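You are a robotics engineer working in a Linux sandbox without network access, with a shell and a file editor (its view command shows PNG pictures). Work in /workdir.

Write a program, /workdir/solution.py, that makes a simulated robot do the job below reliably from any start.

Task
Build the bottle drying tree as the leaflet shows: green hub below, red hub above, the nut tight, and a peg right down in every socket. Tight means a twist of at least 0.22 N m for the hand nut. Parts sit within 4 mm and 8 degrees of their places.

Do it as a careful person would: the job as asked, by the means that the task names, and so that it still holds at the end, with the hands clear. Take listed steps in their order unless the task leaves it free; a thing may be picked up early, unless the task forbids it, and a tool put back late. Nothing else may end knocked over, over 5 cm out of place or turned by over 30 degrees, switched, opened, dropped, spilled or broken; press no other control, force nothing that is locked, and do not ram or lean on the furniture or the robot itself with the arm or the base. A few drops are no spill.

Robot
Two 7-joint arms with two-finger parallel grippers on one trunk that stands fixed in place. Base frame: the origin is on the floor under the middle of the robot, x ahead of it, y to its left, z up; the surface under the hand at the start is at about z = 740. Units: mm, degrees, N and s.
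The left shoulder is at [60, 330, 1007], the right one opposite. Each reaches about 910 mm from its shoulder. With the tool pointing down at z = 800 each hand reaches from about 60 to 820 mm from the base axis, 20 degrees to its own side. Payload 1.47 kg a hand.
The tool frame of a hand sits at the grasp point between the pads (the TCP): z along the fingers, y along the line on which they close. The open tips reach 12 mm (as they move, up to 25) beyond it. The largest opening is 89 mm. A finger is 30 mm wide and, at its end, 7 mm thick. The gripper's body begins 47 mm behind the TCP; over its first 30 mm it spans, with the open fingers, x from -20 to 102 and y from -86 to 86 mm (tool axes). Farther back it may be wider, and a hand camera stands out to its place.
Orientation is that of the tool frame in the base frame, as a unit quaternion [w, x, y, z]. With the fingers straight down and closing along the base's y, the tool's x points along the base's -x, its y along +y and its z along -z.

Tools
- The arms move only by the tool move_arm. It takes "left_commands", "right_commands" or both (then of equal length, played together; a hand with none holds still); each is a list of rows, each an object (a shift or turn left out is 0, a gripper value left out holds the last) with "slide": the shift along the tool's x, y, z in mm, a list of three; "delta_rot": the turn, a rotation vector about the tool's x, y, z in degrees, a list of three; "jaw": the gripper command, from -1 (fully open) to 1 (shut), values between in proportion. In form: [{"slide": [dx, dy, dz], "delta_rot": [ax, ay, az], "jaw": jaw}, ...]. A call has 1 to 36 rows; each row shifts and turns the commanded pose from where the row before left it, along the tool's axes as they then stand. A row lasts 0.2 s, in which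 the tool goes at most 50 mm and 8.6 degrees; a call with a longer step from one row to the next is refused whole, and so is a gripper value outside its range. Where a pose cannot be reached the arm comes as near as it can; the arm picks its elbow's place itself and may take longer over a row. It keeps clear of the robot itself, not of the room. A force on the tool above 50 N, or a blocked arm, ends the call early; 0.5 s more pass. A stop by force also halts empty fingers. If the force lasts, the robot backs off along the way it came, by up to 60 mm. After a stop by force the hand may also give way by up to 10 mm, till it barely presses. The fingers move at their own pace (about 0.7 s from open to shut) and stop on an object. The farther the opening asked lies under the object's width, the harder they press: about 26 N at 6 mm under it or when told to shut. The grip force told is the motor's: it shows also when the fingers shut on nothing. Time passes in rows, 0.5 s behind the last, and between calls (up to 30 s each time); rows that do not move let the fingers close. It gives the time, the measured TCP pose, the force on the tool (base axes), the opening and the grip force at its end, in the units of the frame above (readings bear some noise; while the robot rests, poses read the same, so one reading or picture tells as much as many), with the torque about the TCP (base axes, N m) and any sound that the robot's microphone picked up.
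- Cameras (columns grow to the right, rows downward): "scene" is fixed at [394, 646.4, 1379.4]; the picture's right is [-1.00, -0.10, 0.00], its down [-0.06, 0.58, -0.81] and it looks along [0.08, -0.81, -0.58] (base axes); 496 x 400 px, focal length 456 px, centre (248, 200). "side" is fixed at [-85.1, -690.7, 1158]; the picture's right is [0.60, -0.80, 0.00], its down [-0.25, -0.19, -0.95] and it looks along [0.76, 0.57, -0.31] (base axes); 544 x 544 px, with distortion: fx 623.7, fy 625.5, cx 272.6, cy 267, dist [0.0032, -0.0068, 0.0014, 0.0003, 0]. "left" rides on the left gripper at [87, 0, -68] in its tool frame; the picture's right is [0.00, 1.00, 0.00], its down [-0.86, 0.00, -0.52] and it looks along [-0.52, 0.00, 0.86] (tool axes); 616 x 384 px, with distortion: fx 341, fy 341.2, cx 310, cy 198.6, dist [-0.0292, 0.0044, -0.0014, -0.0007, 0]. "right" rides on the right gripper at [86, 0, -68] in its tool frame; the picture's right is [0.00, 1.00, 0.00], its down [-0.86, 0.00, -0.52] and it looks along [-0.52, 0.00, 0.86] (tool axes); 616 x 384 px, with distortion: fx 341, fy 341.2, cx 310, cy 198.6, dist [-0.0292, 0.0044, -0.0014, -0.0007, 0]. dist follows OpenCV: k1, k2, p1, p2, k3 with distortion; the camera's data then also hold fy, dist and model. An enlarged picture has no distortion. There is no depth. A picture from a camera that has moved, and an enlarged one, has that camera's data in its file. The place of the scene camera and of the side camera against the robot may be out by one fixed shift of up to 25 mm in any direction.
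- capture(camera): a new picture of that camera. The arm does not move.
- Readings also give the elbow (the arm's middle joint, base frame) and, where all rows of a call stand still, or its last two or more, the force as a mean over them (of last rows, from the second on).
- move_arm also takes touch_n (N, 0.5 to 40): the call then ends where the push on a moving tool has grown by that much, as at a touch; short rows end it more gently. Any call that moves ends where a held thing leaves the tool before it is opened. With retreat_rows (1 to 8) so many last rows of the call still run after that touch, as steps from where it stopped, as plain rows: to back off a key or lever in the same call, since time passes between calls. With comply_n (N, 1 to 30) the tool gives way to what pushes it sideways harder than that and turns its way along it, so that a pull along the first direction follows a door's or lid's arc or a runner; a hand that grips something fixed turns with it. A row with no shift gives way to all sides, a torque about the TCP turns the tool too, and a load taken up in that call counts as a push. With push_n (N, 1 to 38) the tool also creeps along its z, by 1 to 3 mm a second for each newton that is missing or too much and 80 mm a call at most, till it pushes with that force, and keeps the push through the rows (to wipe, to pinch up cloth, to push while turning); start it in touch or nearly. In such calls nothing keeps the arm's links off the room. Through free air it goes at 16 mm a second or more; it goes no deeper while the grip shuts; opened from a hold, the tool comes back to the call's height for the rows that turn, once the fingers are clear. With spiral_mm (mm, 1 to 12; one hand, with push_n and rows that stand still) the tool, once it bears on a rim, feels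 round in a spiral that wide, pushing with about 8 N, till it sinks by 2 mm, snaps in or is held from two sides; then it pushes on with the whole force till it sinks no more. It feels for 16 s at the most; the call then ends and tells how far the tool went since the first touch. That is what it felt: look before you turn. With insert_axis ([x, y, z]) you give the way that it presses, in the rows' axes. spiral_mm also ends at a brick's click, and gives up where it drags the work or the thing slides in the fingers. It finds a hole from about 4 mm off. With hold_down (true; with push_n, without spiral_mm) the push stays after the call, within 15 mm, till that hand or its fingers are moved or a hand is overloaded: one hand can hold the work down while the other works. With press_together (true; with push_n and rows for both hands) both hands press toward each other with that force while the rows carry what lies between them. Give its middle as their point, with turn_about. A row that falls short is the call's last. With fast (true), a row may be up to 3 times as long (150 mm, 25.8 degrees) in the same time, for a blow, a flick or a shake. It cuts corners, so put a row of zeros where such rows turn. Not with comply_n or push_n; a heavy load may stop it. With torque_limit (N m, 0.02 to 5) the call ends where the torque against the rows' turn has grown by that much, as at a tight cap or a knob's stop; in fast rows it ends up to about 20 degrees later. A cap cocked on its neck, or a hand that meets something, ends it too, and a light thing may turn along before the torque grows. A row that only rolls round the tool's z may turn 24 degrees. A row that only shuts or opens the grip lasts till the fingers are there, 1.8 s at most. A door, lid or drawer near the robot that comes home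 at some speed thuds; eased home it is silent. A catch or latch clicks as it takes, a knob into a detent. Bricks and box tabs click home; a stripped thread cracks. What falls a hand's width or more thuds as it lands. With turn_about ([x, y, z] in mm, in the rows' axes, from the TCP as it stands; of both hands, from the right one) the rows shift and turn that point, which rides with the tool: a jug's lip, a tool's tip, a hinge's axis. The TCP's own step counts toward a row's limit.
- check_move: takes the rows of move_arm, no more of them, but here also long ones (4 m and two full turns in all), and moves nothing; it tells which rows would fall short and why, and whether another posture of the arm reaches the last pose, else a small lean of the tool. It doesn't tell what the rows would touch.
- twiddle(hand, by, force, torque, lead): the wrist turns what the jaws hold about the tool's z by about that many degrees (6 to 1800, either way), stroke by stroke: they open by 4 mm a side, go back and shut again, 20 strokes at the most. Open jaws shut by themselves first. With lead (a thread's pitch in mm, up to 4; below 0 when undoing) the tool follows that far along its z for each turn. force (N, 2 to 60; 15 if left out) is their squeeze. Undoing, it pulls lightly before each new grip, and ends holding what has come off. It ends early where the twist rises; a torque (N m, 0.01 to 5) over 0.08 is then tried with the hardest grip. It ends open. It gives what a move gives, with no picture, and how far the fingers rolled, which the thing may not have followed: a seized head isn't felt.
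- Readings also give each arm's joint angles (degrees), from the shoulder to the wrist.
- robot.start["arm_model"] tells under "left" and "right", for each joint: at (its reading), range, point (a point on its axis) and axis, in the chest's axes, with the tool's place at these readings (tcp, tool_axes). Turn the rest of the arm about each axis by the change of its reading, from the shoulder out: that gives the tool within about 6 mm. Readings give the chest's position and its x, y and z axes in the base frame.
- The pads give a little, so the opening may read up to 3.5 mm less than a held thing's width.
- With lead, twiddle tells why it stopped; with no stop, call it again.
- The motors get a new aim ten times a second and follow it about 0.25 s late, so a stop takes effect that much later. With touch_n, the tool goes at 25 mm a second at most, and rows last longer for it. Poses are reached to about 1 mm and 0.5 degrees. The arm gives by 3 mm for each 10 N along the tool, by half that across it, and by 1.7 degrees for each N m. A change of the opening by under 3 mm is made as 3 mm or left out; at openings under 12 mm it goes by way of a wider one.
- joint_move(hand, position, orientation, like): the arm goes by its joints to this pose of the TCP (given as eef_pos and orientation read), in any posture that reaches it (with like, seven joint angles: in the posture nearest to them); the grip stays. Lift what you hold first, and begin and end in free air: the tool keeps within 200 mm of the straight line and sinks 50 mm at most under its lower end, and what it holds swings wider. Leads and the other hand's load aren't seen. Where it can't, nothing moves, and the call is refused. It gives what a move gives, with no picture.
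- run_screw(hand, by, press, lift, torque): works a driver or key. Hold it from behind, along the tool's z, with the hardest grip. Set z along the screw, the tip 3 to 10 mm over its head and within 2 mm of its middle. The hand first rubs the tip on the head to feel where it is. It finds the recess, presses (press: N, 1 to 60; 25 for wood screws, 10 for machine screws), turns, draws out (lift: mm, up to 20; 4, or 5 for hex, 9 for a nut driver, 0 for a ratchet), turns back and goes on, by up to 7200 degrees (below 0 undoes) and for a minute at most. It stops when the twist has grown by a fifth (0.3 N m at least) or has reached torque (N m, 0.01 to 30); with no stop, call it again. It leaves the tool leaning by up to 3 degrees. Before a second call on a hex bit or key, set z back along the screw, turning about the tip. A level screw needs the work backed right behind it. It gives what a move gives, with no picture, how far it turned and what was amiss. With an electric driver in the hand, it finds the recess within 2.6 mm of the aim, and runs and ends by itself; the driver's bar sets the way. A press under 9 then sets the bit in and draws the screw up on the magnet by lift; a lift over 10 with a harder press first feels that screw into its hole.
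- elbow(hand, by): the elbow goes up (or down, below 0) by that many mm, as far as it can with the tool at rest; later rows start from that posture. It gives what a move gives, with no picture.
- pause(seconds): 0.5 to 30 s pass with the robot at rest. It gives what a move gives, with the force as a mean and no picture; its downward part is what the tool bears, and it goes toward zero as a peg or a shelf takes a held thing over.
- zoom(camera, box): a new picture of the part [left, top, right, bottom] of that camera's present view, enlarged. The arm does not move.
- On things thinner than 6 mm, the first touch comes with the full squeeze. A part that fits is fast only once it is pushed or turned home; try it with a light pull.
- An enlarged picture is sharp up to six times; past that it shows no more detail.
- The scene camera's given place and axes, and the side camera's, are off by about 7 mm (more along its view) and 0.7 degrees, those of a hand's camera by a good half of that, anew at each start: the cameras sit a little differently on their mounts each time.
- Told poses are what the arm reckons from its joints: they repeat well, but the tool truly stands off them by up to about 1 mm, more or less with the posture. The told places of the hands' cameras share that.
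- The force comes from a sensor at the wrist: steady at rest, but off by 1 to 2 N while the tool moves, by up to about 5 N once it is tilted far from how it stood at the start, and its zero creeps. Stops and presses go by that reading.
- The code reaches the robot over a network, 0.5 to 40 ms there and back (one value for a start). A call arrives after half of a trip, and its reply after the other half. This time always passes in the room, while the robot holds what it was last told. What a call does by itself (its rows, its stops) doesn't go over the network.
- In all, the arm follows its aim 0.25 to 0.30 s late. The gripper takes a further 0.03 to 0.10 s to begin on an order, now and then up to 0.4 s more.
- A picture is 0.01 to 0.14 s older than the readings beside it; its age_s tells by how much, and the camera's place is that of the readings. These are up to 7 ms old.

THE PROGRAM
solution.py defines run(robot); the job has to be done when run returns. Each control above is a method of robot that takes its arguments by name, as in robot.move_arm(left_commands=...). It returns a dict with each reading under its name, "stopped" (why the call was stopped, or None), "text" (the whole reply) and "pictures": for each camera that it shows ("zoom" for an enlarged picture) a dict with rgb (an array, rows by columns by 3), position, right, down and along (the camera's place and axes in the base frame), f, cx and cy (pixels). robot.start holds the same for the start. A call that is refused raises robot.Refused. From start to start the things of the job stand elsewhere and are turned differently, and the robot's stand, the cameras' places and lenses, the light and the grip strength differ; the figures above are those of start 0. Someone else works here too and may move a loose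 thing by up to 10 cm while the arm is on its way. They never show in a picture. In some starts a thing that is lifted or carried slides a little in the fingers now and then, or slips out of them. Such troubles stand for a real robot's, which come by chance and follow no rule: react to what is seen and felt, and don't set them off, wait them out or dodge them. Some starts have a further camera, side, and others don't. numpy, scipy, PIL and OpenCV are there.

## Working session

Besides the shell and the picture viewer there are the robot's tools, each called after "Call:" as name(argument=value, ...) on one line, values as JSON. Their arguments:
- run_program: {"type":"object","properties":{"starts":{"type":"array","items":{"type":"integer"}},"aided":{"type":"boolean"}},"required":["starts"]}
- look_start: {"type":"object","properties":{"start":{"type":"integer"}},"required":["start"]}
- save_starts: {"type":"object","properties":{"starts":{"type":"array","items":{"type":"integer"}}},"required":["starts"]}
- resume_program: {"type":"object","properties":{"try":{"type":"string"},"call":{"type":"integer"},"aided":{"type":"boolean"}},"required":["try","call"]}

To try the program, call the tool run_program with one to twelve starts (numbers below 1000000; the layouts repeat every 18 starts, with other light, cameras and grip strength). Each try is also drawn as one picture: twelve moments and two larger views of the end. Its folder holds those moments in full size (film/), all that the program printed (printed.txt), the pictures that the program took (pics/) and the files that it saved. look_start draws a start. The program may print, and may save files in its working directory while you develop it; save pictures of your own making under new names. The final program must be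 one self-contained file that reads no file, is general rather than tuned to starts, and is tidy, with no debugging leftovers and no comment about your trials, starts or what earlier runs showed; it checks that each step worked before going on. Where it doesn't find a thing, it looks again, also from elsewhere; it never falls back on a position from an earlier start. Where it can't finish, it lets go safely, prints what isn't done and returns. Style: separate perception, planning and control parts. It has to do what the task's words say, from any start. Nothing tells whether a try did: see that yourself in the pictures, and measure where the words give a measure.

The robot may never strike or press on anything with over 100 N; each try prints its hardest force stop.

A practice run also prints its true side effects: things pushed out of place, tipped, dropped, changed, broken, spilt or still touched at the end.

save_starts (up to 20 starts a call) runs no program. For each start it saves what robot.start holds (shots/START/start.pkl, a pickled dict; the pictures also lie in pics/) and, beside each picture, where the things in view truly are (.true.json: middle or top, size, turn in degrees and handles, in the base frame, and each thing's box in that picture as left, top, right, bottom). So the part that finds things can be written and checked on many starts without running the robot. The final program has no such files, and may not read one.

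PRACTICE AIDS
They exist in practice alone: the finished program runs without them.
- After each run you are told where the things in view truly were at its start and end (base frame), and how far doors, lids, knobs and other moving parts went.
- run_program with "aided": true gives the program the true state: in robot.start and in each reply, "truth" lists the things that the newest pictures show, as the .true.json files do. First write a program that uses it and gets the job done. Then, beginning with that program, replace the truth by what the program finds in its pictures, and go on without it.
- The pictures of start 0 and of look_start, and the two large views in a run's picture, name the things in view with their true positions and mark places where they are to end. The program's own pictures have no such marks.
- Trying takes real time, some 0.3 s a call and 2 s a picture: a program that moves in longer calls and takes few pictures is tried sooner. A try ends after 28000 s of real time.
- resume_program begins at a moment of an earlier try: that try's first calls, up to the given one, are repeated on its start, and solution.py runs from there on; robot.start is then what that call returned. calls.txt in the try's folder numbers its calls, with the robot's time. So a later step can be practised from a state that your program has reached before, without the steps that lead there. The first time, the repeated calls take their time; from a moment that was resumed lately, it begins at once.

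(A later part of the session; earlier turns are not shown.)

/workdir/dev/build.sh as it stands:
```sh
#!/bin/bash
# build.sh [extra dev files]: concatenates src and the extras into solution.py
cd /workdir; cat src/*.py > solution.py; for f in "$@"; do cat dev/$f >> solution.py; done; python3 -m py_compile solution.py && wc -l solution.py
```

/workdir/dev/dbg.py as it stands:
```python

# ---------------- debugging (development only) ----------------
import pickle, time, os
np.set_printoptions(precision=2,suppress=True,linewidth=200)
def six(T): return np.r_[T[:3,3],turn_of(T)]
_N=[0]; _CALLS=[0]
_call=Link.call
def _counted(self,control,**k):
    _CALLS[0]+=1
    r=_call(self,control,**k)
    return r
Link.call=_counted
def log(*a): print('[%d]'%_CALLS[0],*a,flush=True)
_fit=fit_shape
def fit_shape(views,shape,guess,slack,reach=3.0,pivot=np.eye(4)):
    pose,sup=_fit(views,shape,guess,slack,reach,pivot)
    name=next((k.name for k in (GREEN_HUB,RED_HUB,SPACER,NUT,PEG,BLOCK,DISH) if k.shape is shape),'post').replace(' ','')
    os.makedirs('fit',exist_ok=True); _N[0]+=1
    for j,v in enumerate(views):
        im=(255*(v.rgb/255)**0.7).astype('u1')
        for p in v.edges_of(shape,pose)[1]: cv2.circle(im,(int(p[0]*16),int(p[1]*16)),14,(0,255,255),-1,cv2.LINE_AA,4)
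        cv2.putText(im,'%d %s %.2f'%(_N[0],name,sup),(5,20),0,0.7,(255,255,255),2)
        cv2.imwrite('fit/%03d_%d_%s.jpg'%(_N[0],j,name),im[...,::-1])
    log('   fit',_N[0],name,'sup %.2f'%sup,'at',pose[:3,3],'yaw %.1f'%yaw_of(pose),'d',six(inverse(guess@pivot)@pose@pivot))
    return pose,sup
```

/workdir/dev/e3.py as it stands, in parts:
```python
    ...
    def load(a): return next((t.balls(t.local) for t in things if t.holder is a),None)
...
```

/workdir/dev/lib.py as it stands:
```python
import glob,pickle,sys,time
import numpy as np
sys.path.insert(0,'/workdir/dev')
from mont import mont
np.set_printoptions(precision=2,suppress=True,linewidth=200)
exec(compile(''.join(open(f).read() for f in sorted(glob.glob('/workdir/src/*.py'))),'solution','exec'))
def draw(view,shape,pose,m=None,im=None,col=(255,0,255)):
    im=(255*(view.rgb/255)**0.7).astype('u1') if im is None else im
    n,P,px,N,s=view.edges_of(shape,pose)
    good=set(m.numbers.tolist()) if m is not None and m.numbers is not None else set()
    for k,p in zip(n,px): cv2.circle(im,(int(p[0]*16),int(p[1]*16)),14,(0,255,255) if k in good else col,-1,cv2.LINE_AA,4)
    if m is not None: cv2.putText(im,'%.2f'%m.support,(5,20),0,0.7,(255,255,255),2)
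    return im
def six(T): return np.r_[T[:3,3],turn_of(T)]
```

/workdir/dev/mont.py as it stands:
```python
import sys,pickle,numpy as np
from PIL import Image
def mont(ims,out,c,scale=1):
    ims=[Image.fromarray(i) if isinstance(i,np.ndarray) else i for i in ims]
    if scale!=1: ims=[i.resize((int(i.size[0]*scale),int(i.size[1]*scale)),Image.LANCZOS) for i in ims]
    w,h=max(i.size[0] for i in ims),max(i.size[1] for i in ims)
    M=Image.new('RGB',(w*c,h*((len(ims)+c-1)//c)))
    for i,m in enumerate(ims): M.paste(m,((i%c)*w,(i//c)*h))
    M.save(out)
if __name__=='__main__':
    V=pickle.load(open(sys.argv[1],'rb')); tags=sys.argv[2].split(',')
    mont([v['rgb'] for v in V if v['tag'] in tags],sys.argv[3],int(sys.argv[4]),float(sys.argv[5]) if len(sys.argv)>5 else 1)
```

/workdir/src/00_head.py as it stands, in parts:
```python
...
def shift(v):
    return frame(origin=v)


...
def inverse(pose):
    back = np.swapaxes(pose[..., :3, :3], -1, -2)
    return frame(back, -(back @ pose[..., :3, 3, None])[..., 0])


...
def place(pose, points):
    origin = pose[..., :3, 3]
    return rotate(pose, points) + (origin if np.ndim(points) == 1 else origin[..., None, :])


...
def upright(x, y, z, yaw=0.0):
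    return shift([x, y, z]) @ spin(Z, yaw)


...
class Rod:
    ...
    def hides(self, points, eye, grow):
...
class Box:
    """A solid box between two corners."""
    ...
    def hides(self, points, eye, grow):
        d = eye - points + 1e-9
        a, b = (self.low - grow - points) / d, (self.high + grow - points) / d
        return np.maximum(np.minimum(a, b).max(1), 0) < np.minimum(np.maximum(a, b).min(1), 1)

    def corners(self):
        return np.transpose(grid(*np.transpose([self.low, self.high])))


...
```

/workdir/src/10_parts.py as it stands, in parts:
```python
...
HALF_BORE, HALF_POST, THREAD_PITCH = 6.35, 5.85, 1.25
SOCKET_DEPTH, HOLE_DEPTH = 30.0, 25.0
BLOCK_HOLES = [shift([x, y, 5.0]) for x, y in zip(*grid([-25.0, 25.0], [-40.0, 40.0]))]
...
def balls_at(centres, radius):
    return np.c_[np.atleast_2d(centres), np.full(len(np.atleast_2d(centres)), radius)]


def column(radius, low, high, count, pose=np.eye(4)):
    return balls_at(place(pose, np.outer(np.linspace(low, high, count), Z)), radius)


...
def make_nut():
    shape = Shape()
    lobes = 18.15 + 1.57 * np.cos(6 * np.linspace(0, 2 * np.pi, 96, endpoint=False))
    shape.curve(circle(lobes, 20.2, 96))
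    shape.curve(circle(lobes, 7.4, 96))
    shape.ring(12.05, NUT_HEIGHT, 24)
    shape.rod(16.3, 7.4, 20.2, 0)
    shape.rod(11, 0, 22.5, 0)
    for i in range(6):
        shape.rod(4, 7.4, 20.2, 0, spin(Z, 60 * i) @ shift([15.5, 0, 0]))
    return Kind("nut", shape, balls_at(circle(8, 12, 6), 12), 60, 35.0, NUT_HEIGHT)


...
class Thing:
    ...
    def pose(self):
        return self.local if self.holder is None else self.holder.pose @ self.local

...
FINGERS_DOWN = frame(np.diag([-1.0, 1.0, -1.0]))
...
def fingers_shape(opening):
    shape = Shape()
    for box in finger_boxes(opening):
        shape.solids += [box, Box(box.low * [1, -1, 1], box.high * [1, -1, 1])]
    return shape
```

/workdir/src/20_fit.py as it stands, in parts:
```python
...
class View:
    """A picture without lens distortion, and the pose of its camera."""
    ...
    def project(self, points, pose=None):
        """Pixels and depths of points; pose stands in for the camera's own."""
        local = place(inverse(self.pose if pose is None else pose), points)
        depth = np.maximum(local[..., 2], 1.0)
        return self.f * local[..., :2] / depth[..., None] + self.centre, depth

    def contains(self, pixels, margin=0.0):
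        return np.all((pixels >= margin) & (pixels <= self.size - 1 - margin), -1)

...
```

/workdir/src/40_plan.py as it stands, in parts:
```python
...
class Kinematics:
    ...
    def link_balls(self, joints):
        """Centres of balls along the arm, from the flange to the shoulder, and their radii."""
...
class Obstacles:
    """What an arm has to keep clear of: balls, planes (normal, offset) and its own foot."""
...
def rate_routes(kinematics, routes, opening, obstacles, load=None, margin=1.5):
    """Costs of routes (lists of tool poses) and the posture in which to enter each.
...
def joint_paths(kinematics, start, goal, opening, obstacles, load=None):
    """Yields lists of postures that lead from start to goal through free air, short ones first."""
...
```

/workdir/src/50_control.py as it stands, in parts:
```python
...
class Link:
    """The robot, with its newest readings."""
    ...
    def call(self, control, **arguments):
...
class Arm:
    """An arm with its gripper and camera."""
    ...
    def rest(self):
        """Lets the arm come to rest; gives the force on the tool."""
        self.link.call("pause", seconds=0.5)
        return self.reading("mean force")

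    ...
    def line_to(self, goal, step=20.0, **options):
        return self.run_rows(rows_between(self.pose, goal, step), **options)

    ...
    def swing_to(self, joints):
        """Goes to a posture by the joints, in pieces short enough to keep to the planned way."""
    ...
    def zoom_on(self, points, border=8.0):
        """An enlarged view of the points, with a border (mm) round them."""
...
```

View /tmp/m.png

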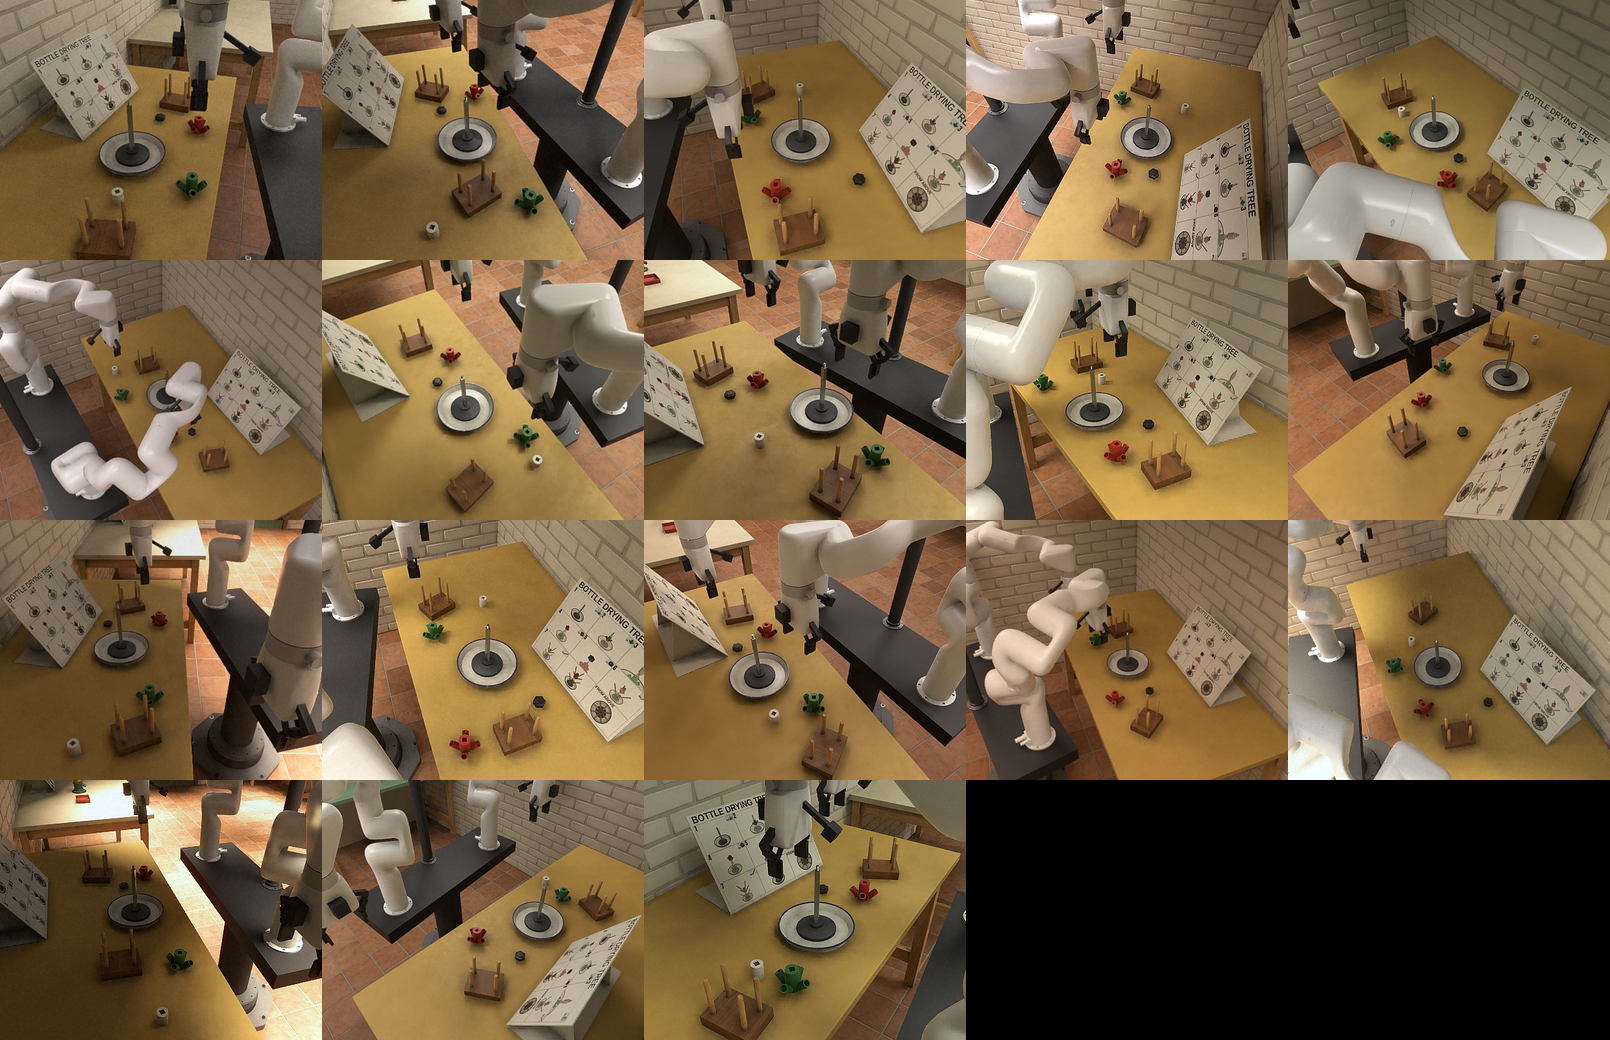

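```bash
cd /workdir && sed -i 's/SOCKET_DEPTH, HOLE_DEPTH = 30.0, 25.0/SOCKET_DEPTH, HOLE_DEPTH = 27.0, 25.0/; s/60, 35.0, NUT_HEIGHT/60, 39.0, NUT_HEIGHT/' src/10_parts.py && cat > dev/e4.py <<'E'
def run(robot):
    link=Link(robot); A={s:Arm(link,s) for s in('left','right')}
    out=[]; rng=np.random.default_rng(1)
    def obst(a):
        o=A['left' if a.side=='right' else 'right']; _,c,r=o.kinematics.link_balls(o.joints)
        return Obstacles(np.vstack([np.c_[c[0],r],balls_at(place(o.pose,[20,0,-70.]),110)]),[(Z,965)],column(70,-260,0,5,shift(a.kinematics.shoulder)))
    def go(a,T):
        c,e=rate_routes(a.kinematics,T[None,None],a.opening,obst(a)); log(c,e)
        assert np.isfinite(c[0])
        p=next(joint_paths(a.kinematics,a.joints,e[0],a.opening,obst(a)))
        for w in p: a.swing_to(w)
        a.rest()
    def shot(a,zoom):
        r=link.call('capture',camera=a.side)
        d=dict(side=a.side,pic=r['pictures'][a.side],truth=r['truth'],pose=a.pose,opening=a.opening,zooms=[])
        if zoom:
            for t in r['truth']:
                if t['name'] in('leaflet','drying peg') or (t['centre'][1]>0)!=(a.side=='left'): continue
                c=np.array(t['centre'])+np.r_[rng.normal(0,6,2),0]; h=np.array([max(t['size'][:2])/2]*2+[t['size'][2]/2])
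                lo,hi=c-h,c+h
                if t['name']=='peg block': hi[2]=865
                keep=a.view_from; a.view_from=lambda p:p
                d['zooms'].append((t,a.zoom_on(Box(lo,hi).corners(),15))); a.view_from=keep
        out.append(d)
    for a in A.values():
        a.line_to(shift(max(0,1100-a.pose[2,3])*Z)@a.pose)
    def P(a,x,y,yaw): s=np.sign(a.kinematics.shoulder[1]); return upright(x,s*y,1130,s*yaw)@FINGERS_DOWN
    order=sorted(A.values(),key=lambda a:a.pose[1,3]*np.sign(a.kinematics.shoulder[1]))
    for a in order: go(a,P(a,330,400,0))
    for a in A.values():
        shot(a,False); go(a,P(a,330,200,0)); shot(a,True); go(a,P(a,330,400,0))
    r=link.call('capture',camera='scene'); out.append(dict(side='scene',pic=r['pictures']['scene'],truth=r['truth']))
    pickle.dump(out,open('survey.pkl','wb'))
E
dev/build.sh dbg.py e4.py
```

```text
925 solution.py
```

Call:
run_program(starts=[12,15], aided=true)

```text
start 12: the program ran to its end; ended at 59 s after 42 calls; force stops 0; side effects: none; picture: runs/007_start12/film.png
truly, at the start (base frame, mm): drip dish middle [515.0, -74.0, 844.0], turned -99.0 degrees; green hub middle [437.0, 136.0, 770.0], turned -127.0 degrees; red hub middle [378.0, -252.0, 770.0], turned -142.0 degrees; spacer middle [562.0, 101.0, 760.0], turned -152.0 degrees; drying peg middle [455.0, 278.0, 805.0], turned -62.0 degrees; drying peg middle [526.0, 316.0, 805.0], turned -62.0 degrees; drying peg middle [479.0, 234.0, 805.0], turned -62.0 degrees; drying peg middle [549.0, 272.0, 805.0], turned -62.0 degrees; drying peg middle [387.0, -400.0, 805.0], turned -108.0 degrees; drying peg middle [463.0, -426.0, 805.0], turned -108.0 degrees; drying peg middle [371.0, -448.0, 805.0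], turned -108.0 degrees; drying peg middle [447.0, -473.0, 805.0], turned -108.0 degrees; hand nut middle [514.0, -250.0, 751.0], turned -130.0 degrees; leaflet middle [645.0, -452.0, 873.0], turned -93.0 degrees; peg block middle [417.0, -437.0, 755.0], turned -108.0 degrees; peg block middle [502.0, 275.0, 755.0], turned -62.0 degrees
truly, at the end (base frame, mm): drip dish middle [515.0, -74.0, 844.0], turned -99.0 degrees; green hub middle [437.0, 136.0, 770.0], turned -127.0 degrees; red hub middle [378.0, -252.0, 770.0], turned -142.0 degrees; spacer middle [562.0, 101.0, 760.0], turned -152.0 degrees; drying peg middle [455.0, 278.0, 805.0], turned -62.0 degrees; drying peg middle [526.0, 316.0, 805.0], turned -62.0 degrees; drying peg middle [479.0, 234.0, 805.0], turned -62.0 degrees; drying peg middle [549.0, 272.0, 805.0], turned -62.0 degrees; drying peg middle [387.0, -400.0, 805.0], turned -108.0 degrees; drying peg middle [463.0, -426.0, 805.0], turned -108.0 degrees; drying peg middle [371.0, -448.0, 805.0], turned -108.0 degrees; drying peg middle [447.0, -473.0, 805.0], turned -108.0 degrees; hand nut middle [514.0, -250.0, 751.0], turned -130.0 degrees; peg block middle [417.0, -437.0, 755.0], turned -108.0 degrees; peg block middle [502.0, 275.0, 755.0], turned -62.0 degrees; leaflet middle [645.0, -452.0, 873.0], turned -93.0 degrees
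[6] [0.08] [[-68.55 -46.79  29.92 120.89  21.74 100.98 137.3 ]]
[9] [0.08] [[-68.61 -46.79  29.92 120.89  21.75 100.97 137.25]]
[15] [0.1] [[  81.41  -43.48  -32.71  118.47  -22.14   99.39 -127.36]]
[24] [0.08] [[-68.55 -46.79  29.92 120.89  21.74 100.98 137.3 ]]
[29] [0.1] [[  81.36  -43.51  -32.67  118.49  -22.13   99.39 -127.38]]
[37] [0.08] [[-68.61 -46.79  29.92 120.89  21.75 100.97 137.25]]

start 15: the program ran to its end; ended at 51 s after 38 calls; force stops 0; side effects: none; picture: runs/007_start15/film.png
truly, at the start (base frame, mm): drip dish middle [510.0, 57.0, 844.0], turned -119.0 degrees; green hub middle [434.0, 351.0, 770.0], turned -177.0 degrees; red hub middle [420.0, -196.0, 770.0], turned -170.0 degrees; spacer middle [535.0, 522.0, 760.0], turned 102.0 degrees; drying peg middle [569.0, 335.0, 805.0], turned -94.0 degrees; drying peg middle [649.0, 330.0, 805.0], turned -94.0 degrees; drying peg middle [565.0, 286.0, 805.0], turned -94.0 degrees; drying peg middle [645.0, 280.0, 805.0], turned -94.0 degrees; drying peg middle [587.0, -221.0, 805.0], turned -106.0 degrees; drying peg middle [664.0, -243.0, 805.0], turned -106.0 degrees; drying peg middle [573.0, -269.0, 805.0], turned -106.0 degrees; drying peg middle [650.0, -291.0, 805.0], turned -106.0 degrees; hand nut middle [521.0, -143.0, 751.0], turned -25.0 degrees; peg block middle [618.0, -256.0, 755.0], turned -106.0 degrees
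truly, at the end (base frame, mm): drip dish middle [510.0, 57.0, 844.0], turned -119.0 degrees; green hub middle [434.0, 351.0, 770.0], turned -177.0 degrees; red hub middle [420.0, -196.0, 770.0], turned -170.0 degrees; spacer middle [535.0, 522.0, 760.0], turned 102.0 degrees; drying peg middle [569.0, 335.0, 805.0], turned -94.0 degrees; drying peg middle [649.0, 330.0, 805.0], turned -94.0 degrees; drying peg middle [565.0, 286.0, 805.0], turned -94.0 degrees; drying peg middle [645.0, 280.0, 805.0], turned -94.0 degrees; drying peg middle [587.0, -221.0, 805.0], turned -106.0 degrees; drying peg middle [664.0, -243.0, 805.0], turned -106.0 degrees; drying peg middle [573.0, -269.0, 805.0], turned -106.0 degrees; drying peg middle [650.0, -291.0, 805.0], turned -106.0 degrees; hand nut middle [521.0, -143.0, 751.0], turned -25.0 degrees
[6] [0.08] [[-68.55 -46.74  29.96 120.87  21.74 100.94 137.31]]
[10] [0.08] [[-68.63 -46.76  29.93 120.87  21.73 100.97 137.25]]
[13] [0.1] [[  81.35  -43.51  -32.69  118.48  -22.14   99.4  -127.4 ]]
[21] [0.08] [[-68.63 -46.76  29.93 120.87  21.73 100.97 137.25]]
[26] [0.1] [[  81.42  -43.43  -32.73  118.44  -22.13   99.35 -127.41]]
[33] [0.08] [[-68.55 -46.74  29.96 120.87  21.74 100.94 137.31]]
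```

```bash
cd /workdir && python3 - <<'E'
import sys; sys.path.insert(0,'dev')
from mont import mont
import pickle
ims=[]
for s in (12,15):
    D=pickle.load(open(f'runs/007_start{s}/survey.pkl','rb')); ims+=[d['pic']['rgb'] for d in D[:4]]
mont(ims,'/tmp/m.png',2)
E
```

```text
(no output)
```

View /tmp/m.png

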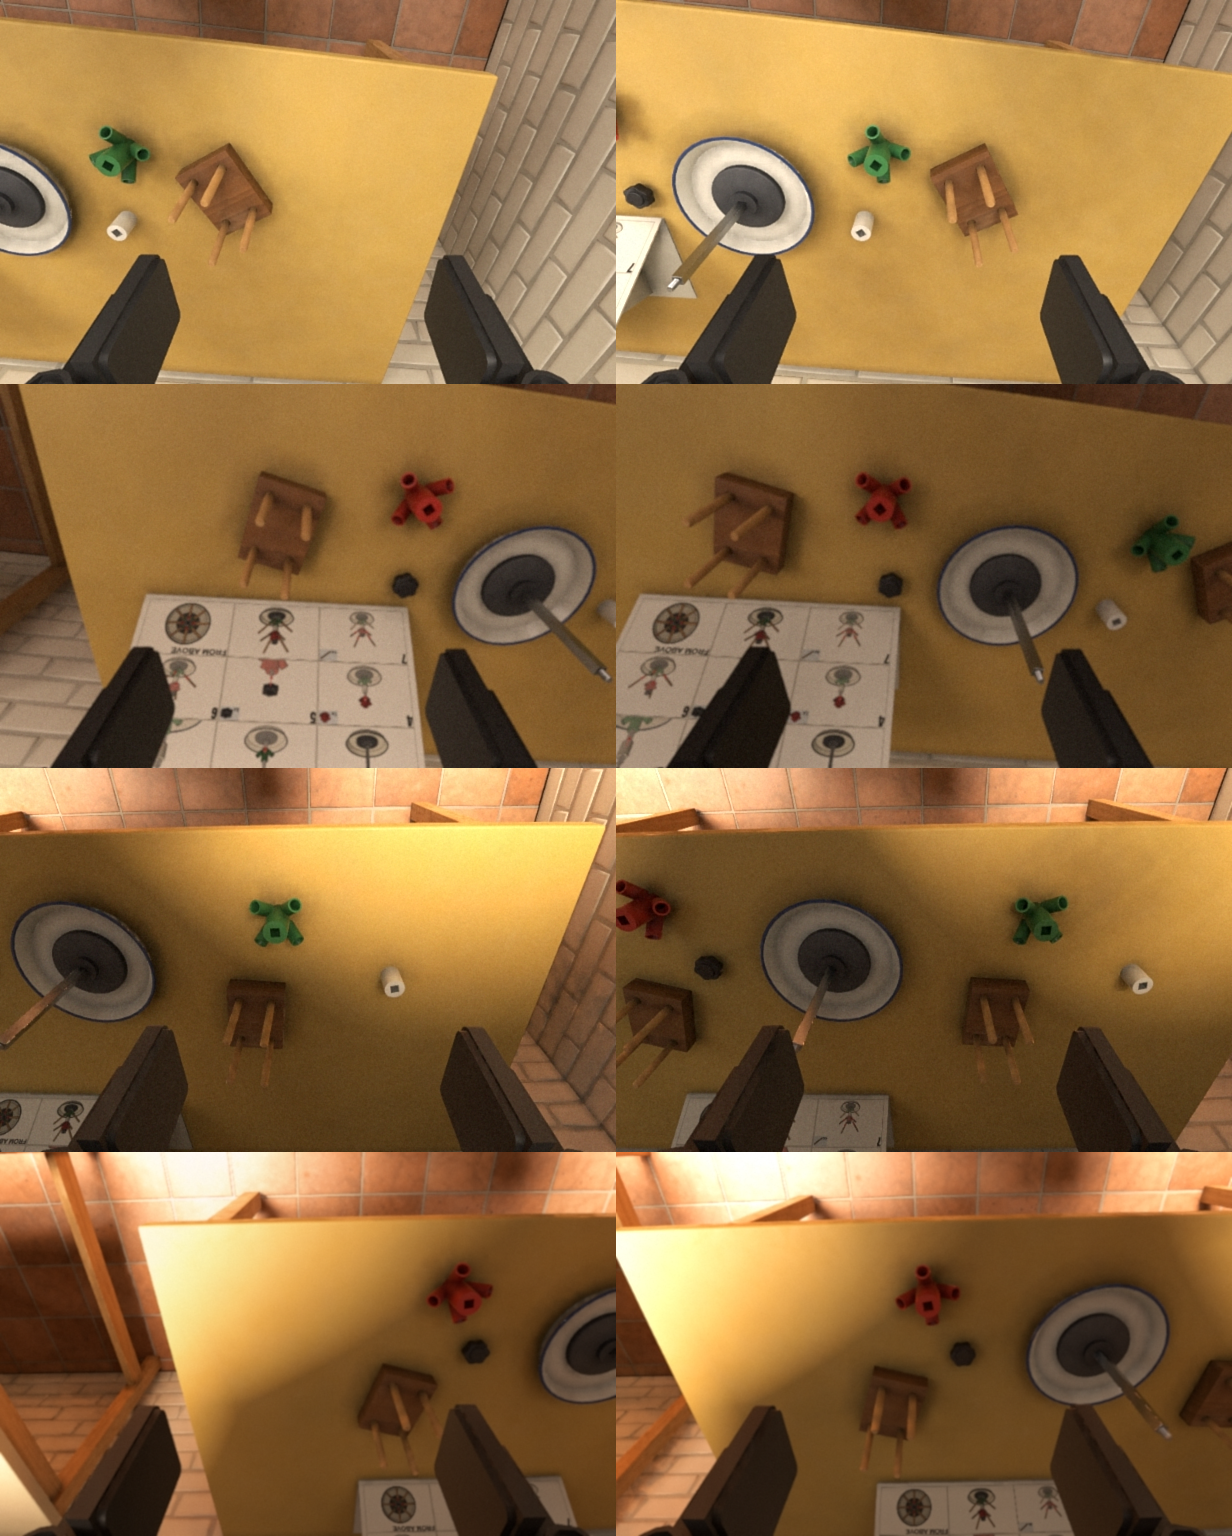

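```bash
cd /workdir && python3 - <<'E'
s=open('dev/dbg.py').read()
s=s.replace("def log(*a): print('[%d]'%_CALLS[0],*a,flush=True)","def log(*a):\n    with open('log.txt','a') as f: print('[%d]'%_CALLS[0],*a,file=f)")
open('dev/dbg.py','w').write(s)
s=open('dev/e4.py').read()
s=s.replace("P(a,330,200,0)","P(a,420,190,0)")
open('dev/e4.py','w').write(s)
E
dev/build.sh dbg.py e4.py
```

```text
926 solution.py
```

Call:
run_program(starts=[2,4,5,7,8,9,10,13,14,17], aided=true)

```text
start 2: the program ran to its end; ended at 58 s after 44 calls; force stops 0; side effects: none; picture: runs/008_start2/film.png
truly, at the start (base frame, mm): drip dish middle [619.0, 53.0, 844.0], turned -80.0 degrees; green hub middle [443.0, 202.0, 770.0], turned -20.0 degrees; red hub middle [519.0, -156.0, 770.0], turned -98.0 degrees; spacer middle [653.0, 360.0, 760.0], turned -88.0 degrees; drying peg middle [424.0, 369.0, 805.0], turned -60.0 degrees; drying peg middle [493.0, 410.0, 805.0], turned -60.0 degrees; drying peg middle [450.0, 326.0, 805.0], turned -60.0 degrees; drying peg middle [518.0, 367.0, 805.0], turned -60.0 degrees; drying peg middle [526.0, -268.0, 805.0], turned -82.0 degrees; drying peg middle [605.0, -256.0, 805.0], turned -82.0 degrees; drying peg middle [533.0, -317.0, 805.0], turned -82.0 degrees; drying peg middle [612.0, -306.0, 805.0], turned -82.0 degrees; hand nut middle [777.0, -139.0, 751.0], turned -145.0 degrees; peg block middle [569.0, -287.0, 755.0], turned -82.0 degrees; peg block middle [471.0, 368.0, 755.0], turned -60.0 degrees
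truly, at the end (base frame, mm): drip dish middle [619.0, 53.0, 844.0], turned -80.0 degrees; green hub middle [443.0, 202.0, 770.0], turned -20.0 degrees; red hub middle [519.0, -156.0, 770.0], turned -98.0 degrees; spacer middle [653.0, 360.0, 760.0], turned -88.0 degrees; drying peg middle [424.0, 369.0, 805.0], turned -60.0 degrees; drying peg middle [493.0, 410.0, 805.0], turned -60.0 degrees; drying peg middle [450.0, 326.0, 805.0], turned -60.0 degrees; drying peg middle [518.0, 367.0, 805.0], turned -60.0 degrees; drying peg middle [526.0, -268.0, 805.0], turned -82.0 degrees; drying peg middle [605.0, -256.0, 805.0], turned -82.0 degrees; drying peg middle [533.0, -317.0, 805.0], turned -82.0 degrees; drying peg middle [612.0, -306.0, 805.0], turned -82.0 degrees; hand nut middle [777.0, -139.0, 751.0], turned -145.0 degrees; peg block middle [471.0, 368.0, 755.0], turned -60.0 degrees

start 4: the program ran to its end; ended at 48 s after 39 calls; force stops 0; side effects: none; picture: runs/008_start4/film.png
truly, at the start (base frame, mm): drip dish middle [651.0, 77.0, 844.0], turned 1.0 degrees; green hub middle [468.0, 130.0, 770.0], turned 17.0 degrees; red hub middle [562.0, -161.0, 770.0], turned 3.0 degrees; spacer middle [587.0, 248.0, 760.0], turned 103.0 degrees; drying peg middle [576.0, 379.0, 805.0], turned -95.0 degrees; drying peg middle [656.0, 372.0, 805.0], turned -95.0 degrees; drying peg middle [571.0, 329.0, 805.0], turned -95.0 degrees; drying peg middle [651.0, 322.0, 805.0], turned -95.0 degrees; drying peg middle [615.0, -256.0, 805.0], turned -75.0 degrees; drying peg middle [692.0, -236.0, 805.0], turned -75.0 degrees; drying peg middle [627.0, -305.0, 805.0], turned -75.0 degrees; drying peg middle [705.0, -285.0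, 805.0], turned -75.0 degrees; hand nut middle [656.0, -92.0, 751.0], turned 123.0 degrees
truly, at the end (base frame, mm): drip dish middle [651.0, 77.0, 844.0], turned 1.0 degrees; green hub middle [468.0, 130.0, 770.0], turned 17.0 degrees; red hub middle [562.0, -161.0, 770.0], turned 3.0 degrees; spacer middle [587.0, 248.0, 760.0], turned 103.0 degrees; drying peg middle [576.0, 379.0, 805.0], turned -95.0 degrees; drying peg middle [656.0, 372.0, 805.0], turned -95.0 degrees; drying peg middle [571.0, 329.0, 805.0], turned -95.0 degrees; drying peg middle [651.0, 322.0, 805.0], turned -95.0 degrees; drying peg middle [615.0, -256.0, 805.0], turned -75.0 degrees; drying peg middle [692.0, -236.0, 805.0], turned -75.0 degrees; drying peg middle [627.0, -305.0, 805.0], turned -75.0 degrees; drying peg middle [705.0, -285.0, 805.0], turned -75.0 degrees; hand nut middle [656.0, -92.0, 751.0], turned 123.0 degrees

start 5: the program ran to its end; ended at 60 s after 44 calls; force stops 0; side effects: none; picture: runs/008_start5/film.png
truly, at the start (base frame, mm): drip dish middle [595.0, -83.0, 844.0], turned 31.0 degrees; green hub middle [393.0, 35.0, 770.0], turned -40.0 degrees; red hub middle [474.0, -302.0, 770.0], turned 76.0 degrees; spacer middle [443.0, 212.0, 760.0], turned 66.0 degrees; drying peg middle [580.0, 189.0, 805.0], turned -99.0 degrees; drying peg middle [659.0, 177.0, 805.0], turned -99.0 degrees; drying peg middle [572.0, 140.0, 805.0], turned -99.0 degrees; drying peg middle [651.0, 127.0, 805.0], turned -99.0 degrees; drying peg middle [552.0, -473.0, 805.0], turned -110.0 degrees; drying peg middle [628.0, -501.0, 805.0], turned -110.0 degrees; drying peg middle [535.0, -520.0, 805.0], turned -110.0 degrees; drying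 peg middle [611.0, -548.0, 805.0], turned -110.0 degrees; hand nut middle [581.0, -334.0, 751.0], turned 119.0 degrees; peg block middle [581.0, -511.0, 755.0], turned -110.0 degrees; leaflet middle [881.0, -389.0, 873.0], turned -90.0 degrees; peg block middle [615.0, 158.0, 755.0], turned -99.0 degrees
truly, at the end (base frame, mm): drip dish middle [595.0, -83.0, 844.0], turned 31.0 degrees; green hub middle [393.0, 35.0, 770.0], turned -40.0 degrees; red hub middle [474.0, -302.0, 770.0], turned 76.0 degrees; spacer middle [443.0, 212.0, 760.0], turned 66.0 degrees; drying peg middle [580.0, 189.0, 805.0], turned -99.0 degrees; drying peg middle [659.0, 177.0, 805.0], turned -99.0 degrees; drying peg middle [572.0, 140.0, 805.0], turned -99.0 degrees; drying peg middle [651.0, 127.0, 805.0], turned -99.0 degrees; drying peg middle [552.0, -473.0, 805.0], turned -110.0 degrees; drying peg middle [628.0, -501.0, 805.0], turned -110.0 degrees; drying peg middle [535.0, -520.0, 805.0], turned -110.0 degrees; drying peg middle [611.0, -548.0, 805.0], turned -110.0 degrees; hand nut middle [581.0, -334.0, 751.0], turned 119.0 degrees

start 7: the program ran to its end; ended at 59 s after 45 calls; force stops 0; side effects: none; picture: runs/008_start7/film.png
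truly, at the start (base frame, mm): drip dish middle [381.0, 20.0, 844.0], turned 88.0 degrees; green hub middle [422.0, 256.0, 770.0], turned -131.0 degrees; red hub middle [434.0, -247.0, 770.0], turned -156.0 degrees; spacer middle [608.0, -24.0, 760.0], turned 108.0 degrees; drying peg middle [523.0, 252.0, 805.0], turned -79.0 degrees; drying peg middle [602.0, 267.0, 805.0], turned -79.0 degrees; drying peg middle [533.0, 203.0, 805.0], turned -79.0 degrees; drying peg middle [611.0, 218.0, 805.0], turned -79.0 degrees; drying peg middle [469.0, -399.0, 805.0], turned -87.0 degrees; drying peg middle [549.0, -395.0, 805.0], turned -87.0 degrees; drying peg middle [471.0, -449.0, 805.0], turned -87.0 degrees; drying peg middle [551.0, -445.0, 805.0], turned -87.0 degrees; hand nut middle [544.0, -267.0, 751.0], turned 155.0 degrees; peg block middle [567.0, 235.0, 755.0], turned -79.0 degrees; peg block middle [510.0, -422.0, 755.0], turned -87.0 degrees; leaflet middle [748.0, -370.0, 873.0], turned -110.0 degrees
truly, at the end (base frame, mm): drip dish middle [381.0, 20.0, 844.0], turned 88.0 degrees; green hub middle [422.0, 256.0, 770.0], turned -131.0 degrees; red hub middle [434.0, -247.0, 770.0], turned -156.0 degrees; spacer middle [608.0, -24.0, 760.0], turned 108.0 degrees; drying peg middle [523.0, 252.0, 805.0], turned -79.0 degrees; drying peg middle [602.0, 267.0, 805.0], turned -79.0 degrees; drying peg middle [533.0, 203.0, 805.0], turned -79.0 degrees; drying peg middle [611.0, 218.0, 805.0], turned -79.0 degrees; drying peg middle [469.0, -399.0, 805.0], turned -87.0 degrees; drying peg middle [549.0, -395.0, 805.0], turned -87.0 degrees; drying peg middle [471.0, -449.0, 805.0], turned -87.0 degrees; drying peg middle [551.0, -445.0, 805.0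], turned -87.0 degrees; hand nut middle [544.0, -267.0, 751.0], turned 155.0 degrees; peg block middle [510.0, -422.0, 755.0], turned -87.0 degrees

start 8: the program ran to its end; ended at 51 s after 41 calls; force stops 0; side effects: none; picture: runs/008_start8/film.png
truly, at the start (base frame, mm): drip dish middle [439.0, 192.0, 844.0], turned 100.0 degrees; green hub middle [296.0, 438.0, 770.0], turned 102.0 degrees; red hub middle [437.0, -47.0, 770.0], turned -77.0 degrees; spacer middle [530.0, 386.0, 760.0], turned 11.0 degrees; drying peg middle [467.0, 567.0, 805.0], turned -84.0 degrees; drying peg middle [546.0, 576.0, 805.0], turned -84.0 degrees; drying peg middle [472.0, 517.0, 805.0], turned -84.0 degrees; drying peg middle [552.0, 526.0, 805.0], turned -84.0 degrees; drying peg middle [509.0, -137.0, 805.0], turned -87.0 degrees; drying peg middle [589.0, -133.0, 805.0], turned -87.0 degrees; drying peg middle [512.0, -187.0, 805.0], turned -87.0 degrees; drying peg middle [591.0, -182.0, 805.0], turned -87.0 degrees; hand nut middle [591.0, 55.0, 751.0], turned 161.0 degrees; peg block middle [509.0, 546.0, 755.0], turned -84.0 degrees; peg block middle [550.0, -160.0, 755.0], turned -87.0 degrees
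truly, at the end (base frame, mm): drip dish middle [439.0, 192.0, 844.0], turned 100.0 degrees; green hub middle [296.0, 438.0, 770.0], turned 102.0 degrees; red hub middle [437.0, -47.0, 770.0], turned -77.0 degrees; spacer middle [530.0, 386.0, 760.0], turned 11.0 degrees; drying peg middle [467.0, 567.0, 805.0], turned -84.0 degrees; drying peg middle [546.0, 576.0, 805.0], turned -84.0 degrees; drying peg middle [472.0, 517.0, 805.0], turned -84.0 degrees; drying peg middle [552.0, 526.0, 805.0], turned -84.0 degrees; drying peg middle [509.0, -137.0, 805.0], turned -87.0 degrees; drying peg middle [589.0, -133.0, 805.0], turned -87.0 degrees; drying peg middle [512.0, -187.0, 805.0], turned -87.0 degrees; drying peg middle [591.0, -182.0, 805.0], turned -87.0 degrees; hand nut middle [591.0, 55.0, 751.0], turned 161.0 degrees; peg block middle [509.0, 546.0, 755.0], turned -84.0 degrees

start 9: the program ran to its end; ended at 62 s after 44 calls; force stops 0; side effects: none; picture: runs/008_start9/film.png
truly, at the start (base frame, mm): drip dish middle [639.0, 80.0, 844.0], turned -94.0 degrees; green hub middle [421.0, -108.0, 770.0], turned 22.0 degrees; red hub middle [537.0, -300.0, 770.0], turned -16.0 degrees; spacer middle [539.0, 412.0, 760.0], turned -153.0 degrees; drying peg middle [370.0, 250.0, 805.0], turned -59.0 degrees; drying peg middle [439.0, 291.0, 805.0], turned -59.0 degrees; drying peg middle [396.0, 207.0, 805.0], turned -59.0 degrees; drying peg middle [465.0, 248.0, 805.0], turned -59.0 degrees; drying peg middle [604.0, -413.0, 805.0], turned -88.0 degrees; drying peg middle [684.0, -410.0, 805.0], turned -88.0 degrees; drying peg middle [606.0, -463.0, 805.0], turned -88.0 degrees; drying peg middle [686.0, -460.0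, 805.0], turned -88.0 degrees; hand nut middle [747.0, -260.0, 751.0], turned 177.0 degrees; peg block middle [417.0, 249.0, 755.0], turned -59.0 degrees; peg block middle [645.0, -437.0, 755.0], turned -88.0 degrees
truly, at the end (base frame, mm): drip dish middle [639.0, 80.0, 844.0], turned -94.0 degrees; green hub middle [421.0, -108.0, 770.0], turned 22.0 degrees; red hub middle [537.0, -300.0, 770.0], turned -16.0 degrees; spacer middle [539.0, 412.0, 760.0], turned -153.0 degrees; drying peg middle [370.0, 250.0, 805.0], turned -59.0 degrees; drying peg middle [439.0, 291.0, 805.0], turned -59.0 degrees; drying peg middle [396.0, 207.0, 805.0], turned -59.0 degrees; drying peg middle [465.0, 248.0, 805.0], turned -59.0 degrees; drying peg middle [604.0, -413.0, 805.0], turned -88.0 degrees; drying peg middle [684.0, -410.0, 805.0], turned -88.0 degrees; drying peg middle [606.0, -463.0, 805.0], turned -88.0 degrees; drying peg middle [686.0, -460.0, 805.0], turned -88.0 degrees; hand nut middle [747.0, -260.0, 751.0], turned 177.0 degrees; peg block middle [417.0, 249.0, 755.0], turned -59.0 degrees

start 10: the program ran to its end; ended at 55 s after 42 calls; force stops 0; side effects: none; picture: runs/008_start10/film.png
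truly, at the start (base frame, mm): drip dish middle [550.0, -38.0, 844.0], turned -17.0 degrees; green hub middle [494.0, 240.0, 770.0], turned 34.0 degrees; red hub middle [369.0, -199.0, 770.0], turned 42.0 degrees; spacer middle [724.0, 379.0, 760.0], turned 132.0 degrees; drying peg middle [515.0, 384.0, 805.0], turned -80.0 degrees; drying peg middle [594.0, 397.0, 805.0], turned -80.0 degrees; drying peg middle [523.0, 334.0, 805.0], turned -80.0 degrees; drying peg middle [602.0, 348.0, 805.0], turned -80.0 degrees; drying peg middle [428.0, -353.0, 805.0], turned -81.0 degrees; drying peg middle [507.0, -340.0, 805.0], turned -81.0 degrees; drying peg middle [436.0, -402.0, 805.0], turned -81.0 degrees; drying peg middle [515.0, -390.0, 805.0], turned -81.0 degrees; hand nut middle [588.0, -238.0, 751.0], turned -111.0 degrees; peg block middle [471.0, -371.0, 755.0], turned -81.0 degrees; leaflet middle [776.0, -216.0, 873.0], turned -113.0 degrees; peg block middle [558.0, 366.0, 755.0], turned -80.0 degrees
truly, at the end (base frame, mm): drip dish middle [550.0, -38.0, 844.0], turned -17.0 degrees; green hub middle [494.0, 240.0, 770.0], turned 34.0 degrees; red hub middle [369.0, -199.0, 770.0], turned 42.0 degrees; spacer middle [724.0, 379.0, 760.0], turned 132.0 degrees; drying peg middle [515.0, 384.0, 805.0], turned -80.0 degrees; drying peg middle [594.0, 397.0, 805.0], turned -80.0 degrees; drying peg middle [523.0, 334.0, 805.0], turned -80.0 degrees; drying peg middle [602.0, 348.0, 805.0], turned -80.0 degrees; drying peg middle [428.0, -353.0, 805.0], turned -81.0 degrees; drying peg middle [507.0, -340.0, 805.0], turned -81.0 degrees; drying peg middle [436.0, -402.0, 805.0], turned -81.0 degrees; drying peg middle [515.0, -390.0, 805.0],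 turned -81.0 degrees; hand nut middle [588.0, -238.0, 751.0], turned -111.0 degrees; peg block middle [471.0, -371.0, 755.0], turned -81.0 degrees; peg block middle [558.0, 366.0, 755.0], turned -80.0 degrees

start 13: the program ran to its end; ended at 60 s after 42 calls; force stops 0; side effects: none; picture: runs/008_start13/film.png
truly, at the start (base frame, mm): drip dish middle [598.0, -148.0, 844.0], turned -93.0 degrees; green hub middle [554.0, 98.0, 770.0], turned 165.0 degrees; red hub middle [416.0, -328.0, 770.0], turned 141.0 degrees; spacer middle [604.0, 322.0, 760.0], turned -109.0 degrees; drying peg middle [684.0, 152.0, 805.0], turned -90.0 degrees; drying peg middle [764.0, 153.0, 805.0], turned -90.0 degrees; drying peg middle [684.0, 102.0, 805.0], turned -90.0 degrees; drying peg middle [764.0, 103.0, 805.0], turned -90.0 degrees; drying peg middle [414.0, -502.0, 805.0], turned -65.0 degrees; drying peg middle [487.0, -469.0, 805.0], turned -65.0 degrees; drying peg middle [436.0, -548.0, 805.0], turned -65.0 degrees; drying peg middle [508.0, -514.0, 805.0], turned -65.0 degrees; hand nut middle [581.0, -361.0, 751.0], turned 7.0 degrees; peg block middle [724.0, 127.0, 755.0], turned -90.0 degrees; peg block middle [461.0, -508.0, 755.0], turned -65.0 degrees
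truly, at the end (base frame, mm): drip dish middle [598.0, -148.0, 844.0], turned -93.0 degrees; green hub middle [554.0, 98.0, 770.0], turned 165.0 degrees; red hub middle [416.0, -328.0, 770.0], turned 141.0 degrees; spacer middle [604.0, 322.0, 760.0], turned -109.0 degrees; drying peg middle [684.0, 152.0, 805.0], turned -90.0 degrees; drying peg middle [764.0, 153.0, 805.0], turned -90.0 degrees; drying peg middle [684.0, 102.0, 805.0], turned -90.0 degrees; drying peg middle [764.0, 103.0, 805.0], turned -90.0 degrees; drying peg middle [414.0, -502.0, 805.0], turned -65.0 degrees; drying peg middle [487.0, -469.0, 805.0], turned -65.0 degrees; drying peg middle [436.0, -548.0, 805.0], turned -65.0 degrees; drying peg middle [508.0, -514.0, 805.0], turned -65.0 degrees; hand nut middle [581.0, -361.0, 751.0], turned 7.0 degrees; peg block middle [461.0, -508.0, 755.0], turned -65.0 degrees

start 14: the program ran to its end; ended at 46 s after 39 calls; force stops 0; side effects: none; picture: runs/008_start14/film.png
truly, at the start (base frame, mm): drip dish middle [523.0, 132.0, 844.0], turned -78.0 degrees; green hub middle [337.0, 170.0, 770.0], turned -177.0 degrees; red hub middle [429.0, -61.0, 770.0], turned 14.0 degrees; spacer middle [430.0, 293.0, 760.0], turned 4.0 degrees; drying peg middle [465.0, 461.0, 805.0], turned -54.0 degrees; drying peg middle [529.0, 508.0, 805.0], turned -54.0 degrees; drying peg middle [495.0, 420.0, 805.0], turned -54.0 degrees; drying peg middle [559.0, 468.0, 805.0], turned -54.0 degrees; drying peg middle [499.0, -168.0, 805.0], turned -91.0 degrees; drying peg middle [579.0, -170.0, 805.0], turned -91.0 degrees; drying peg middle [498.0, -218.0, 805.0], turned -91.0 degrees; drying peg middle [578.0, -220.0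, 805.0], turned -91.0 degrees; hand nut middle [691.0, -82.0, 751.0], turned -89.0 degrees; peg block middle [512.0, 464.0, 755.0], turned -54.0 degrees
truly, at the end (base frame, mm): drip dish middle [523.0, 132.0, 844.0], turned -78.0 degrees; green hub middle [337.0, 170.0, 770.0], turned -177.0 degrees; red hub middle [429.0, -61.0, 770.0], turned 14.0 degrees; spacer middle [430.0, 293.0, 760.0], turned 4.0 degrees; drying peg middle [465.0, 461.0, 805.0], turned -54.0 degrees; drying peg middle [529.0, 508.0, 805.0], turned -54.0 degrees; drying peg middle [495.0, 420.0, 805.0], turned -54.0 degrees; drying peg middle [559.0, 468.0, 805.0], turned -54.0 degrees; drying peg middle [499.0, -168.0, 805.0], turned -91.0 degrees; drying peg middle [579.0, -170.0, 805.0], turned -91.0 degrees; drying peg middle [498.0, -218.0, 805.0], turned -91.0 degrees; drying peg middle [578.0, -220.0, 805.0], turned -91.0 degrees; hand nut middle [691.0, -82.0, 751.0], turned -89.0 degrees; peg block middle [512.0, 464.0, 755.0], turned -54.0 degrees

start 17: the program ran to its end; ended at 60 s after 43 calls; force stops 0; side effects: none; picture: runs/008_start17/film.png
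truly, at the start (base frame, mm): drip dish middle [464.0, -51.0, 844.0], turned 18.0 degrees; green hub middle [413.0, 157.0, 770.0], turned -44.0 degrees; red hub middle [413.0, -269.0, 770.0], turned -75.0 degrees; spacer middle [505.0, 166.0, 760.0], turned -25.0 degrees; drying peg middle [424.0, 317.0, 805.0], turned -89.0 degrees; drying peg middle [504.0, 318.0, 805.0], turned -89.0 degrees; drying peg middle [425.0, 267.0, 805.0], turned -89.0 degrees; drying peg middle [505.0, 268.0, 805.0], turned -89.0 degrees; drying peg middle [378.0, -444.0, 805.0], turned -66.0 degrees; drying peg middle [451.0, -412.0, 805.0], turned -66.0 degrees; drying peg middle [398.0, -490.0, 805.0], turned -66.0 degrees; drying peg middle [471.0, -458.0, 805.0], turned -66.0 degrees; hand nut middle [542.0, -237.0, 751.0], turned -76.0 degrees; leaflet middle [764.0, -216.0, 873.0], turned -103.0 degrees; peg block middle [425.0, -451.0, 755.0], turned -66.0 degrees; peg block middle [464.0, 292.0, 755.0], turned -89.0 degrees
truly, at the end (base frame, mm): drip dish middle [464.0, -51.0, 844.0], turned 18.0 degrees; green hub middle [413.0, 157.0, 770.0], turned -44.0 degrees; red hub middle [413.0, -269.0, 770.0], turned -75.0 degrees; spacer middle [505.0, 166.0, 760.0], turned -25.0 degrees; drying peg middle [424.0, 317.0, 805.0], turned -89.0 degrees; drying peg middle [504.0, 318.0, 805.0], turned -89.0 degrees; drying peg middle [425.0, 267.0, 805.0], turned -89.0 degrees; drying peg middle [505.0, 268.0, 805.0], turned -89.0 degrees; drying peg middle [378.0, -444.0, 805.0], turned -66.0 degrees; drying peg middle [451.0, -412.0, 805.0], turned -66.0 degrees; drying peg middle [398.0, -490.0, 805.0], turned -66.0 degrees; drying peg middle [471.0, -458.0, 805.0],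 turned -66.0 degrees; hand nut middle [542.0, -237.0, 751.0], turned -76.0 degrees; peg block middle [425.0, -451.0, 755.0], turned -66.0 degrees; peg block middle [464.0, 292.0, 755.0], turned -89.0 degrees
```

```bash
cd /workdir && mkdir -p data && for d in runs/007_* runs/008_*; do cp $d/survey.pkl data/survey_${d##*start}.pkl; done; cat > dev/t1.py <<'E'
from lib import *
ims=[]
for f in sorted(glob.glob('/workdir/data/survey_*.pkl'),key=lambda f:int(f.split('_')[-1][:-4])):
    D=pickle.load(open(f,'rb'))
    xs,ys=np.meshgrid(np.arange(1300,100,-4.),np.arange(1000,-1000,-4.),indexing='ij')
    P=np.stack([xs,ys,np.full_like(xs,740)],-1)
    top=np.zeros(xs.shape+(3,),'u1'); T={}
    for d in [D[0],D[2],D[1],D[3]]:
        v=View(d['pic']); px,dep=v.project(P)
        ok=v.contains(px,2)&~fingers_shape(d['opening']).hides(place(inverse(d['pose']),P.reshape(-1,3)),place(inverse(d['pose']),v.pose[:3,3]),5).reshape(xs.shape)
        c=cv2.remap(v.rgb,px.astype('f4'),None,cv2.INTER_LINEAR); top[ok]=c[ok]
        for t in d['truth']: T[t['name']]=t
    for t in D[4]['truth']: T[t['name']]=t
    print(f[-7:],T.get('leaflet'))
    cv2.putText(top,f.split('_')[-1][:-4],(5,25),0,1,(255,255,255),2)
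    ims.append(top)
mont(ims,'/tmp/m.png',3)
E
cd dev && python3 t1.py
```

```text
y_2.pkl None
y_4.pkl None
y_5.pkl None
y_7.pkl None
y_8.pkl None
y_9.pkl None
_10.pkl None
_12.pkl {'name': 'leaflet', 'centre': [645.0, -452.0, 873.0], 'size': [420.0, 193.0, 265.0], 'yaw': -93.0, 'tilt': 0, 'foot_top_z': [740.0, 1005.0]}
_13.pkl None
_14.pkl None
_15.pkl None
_17.pkl None
```

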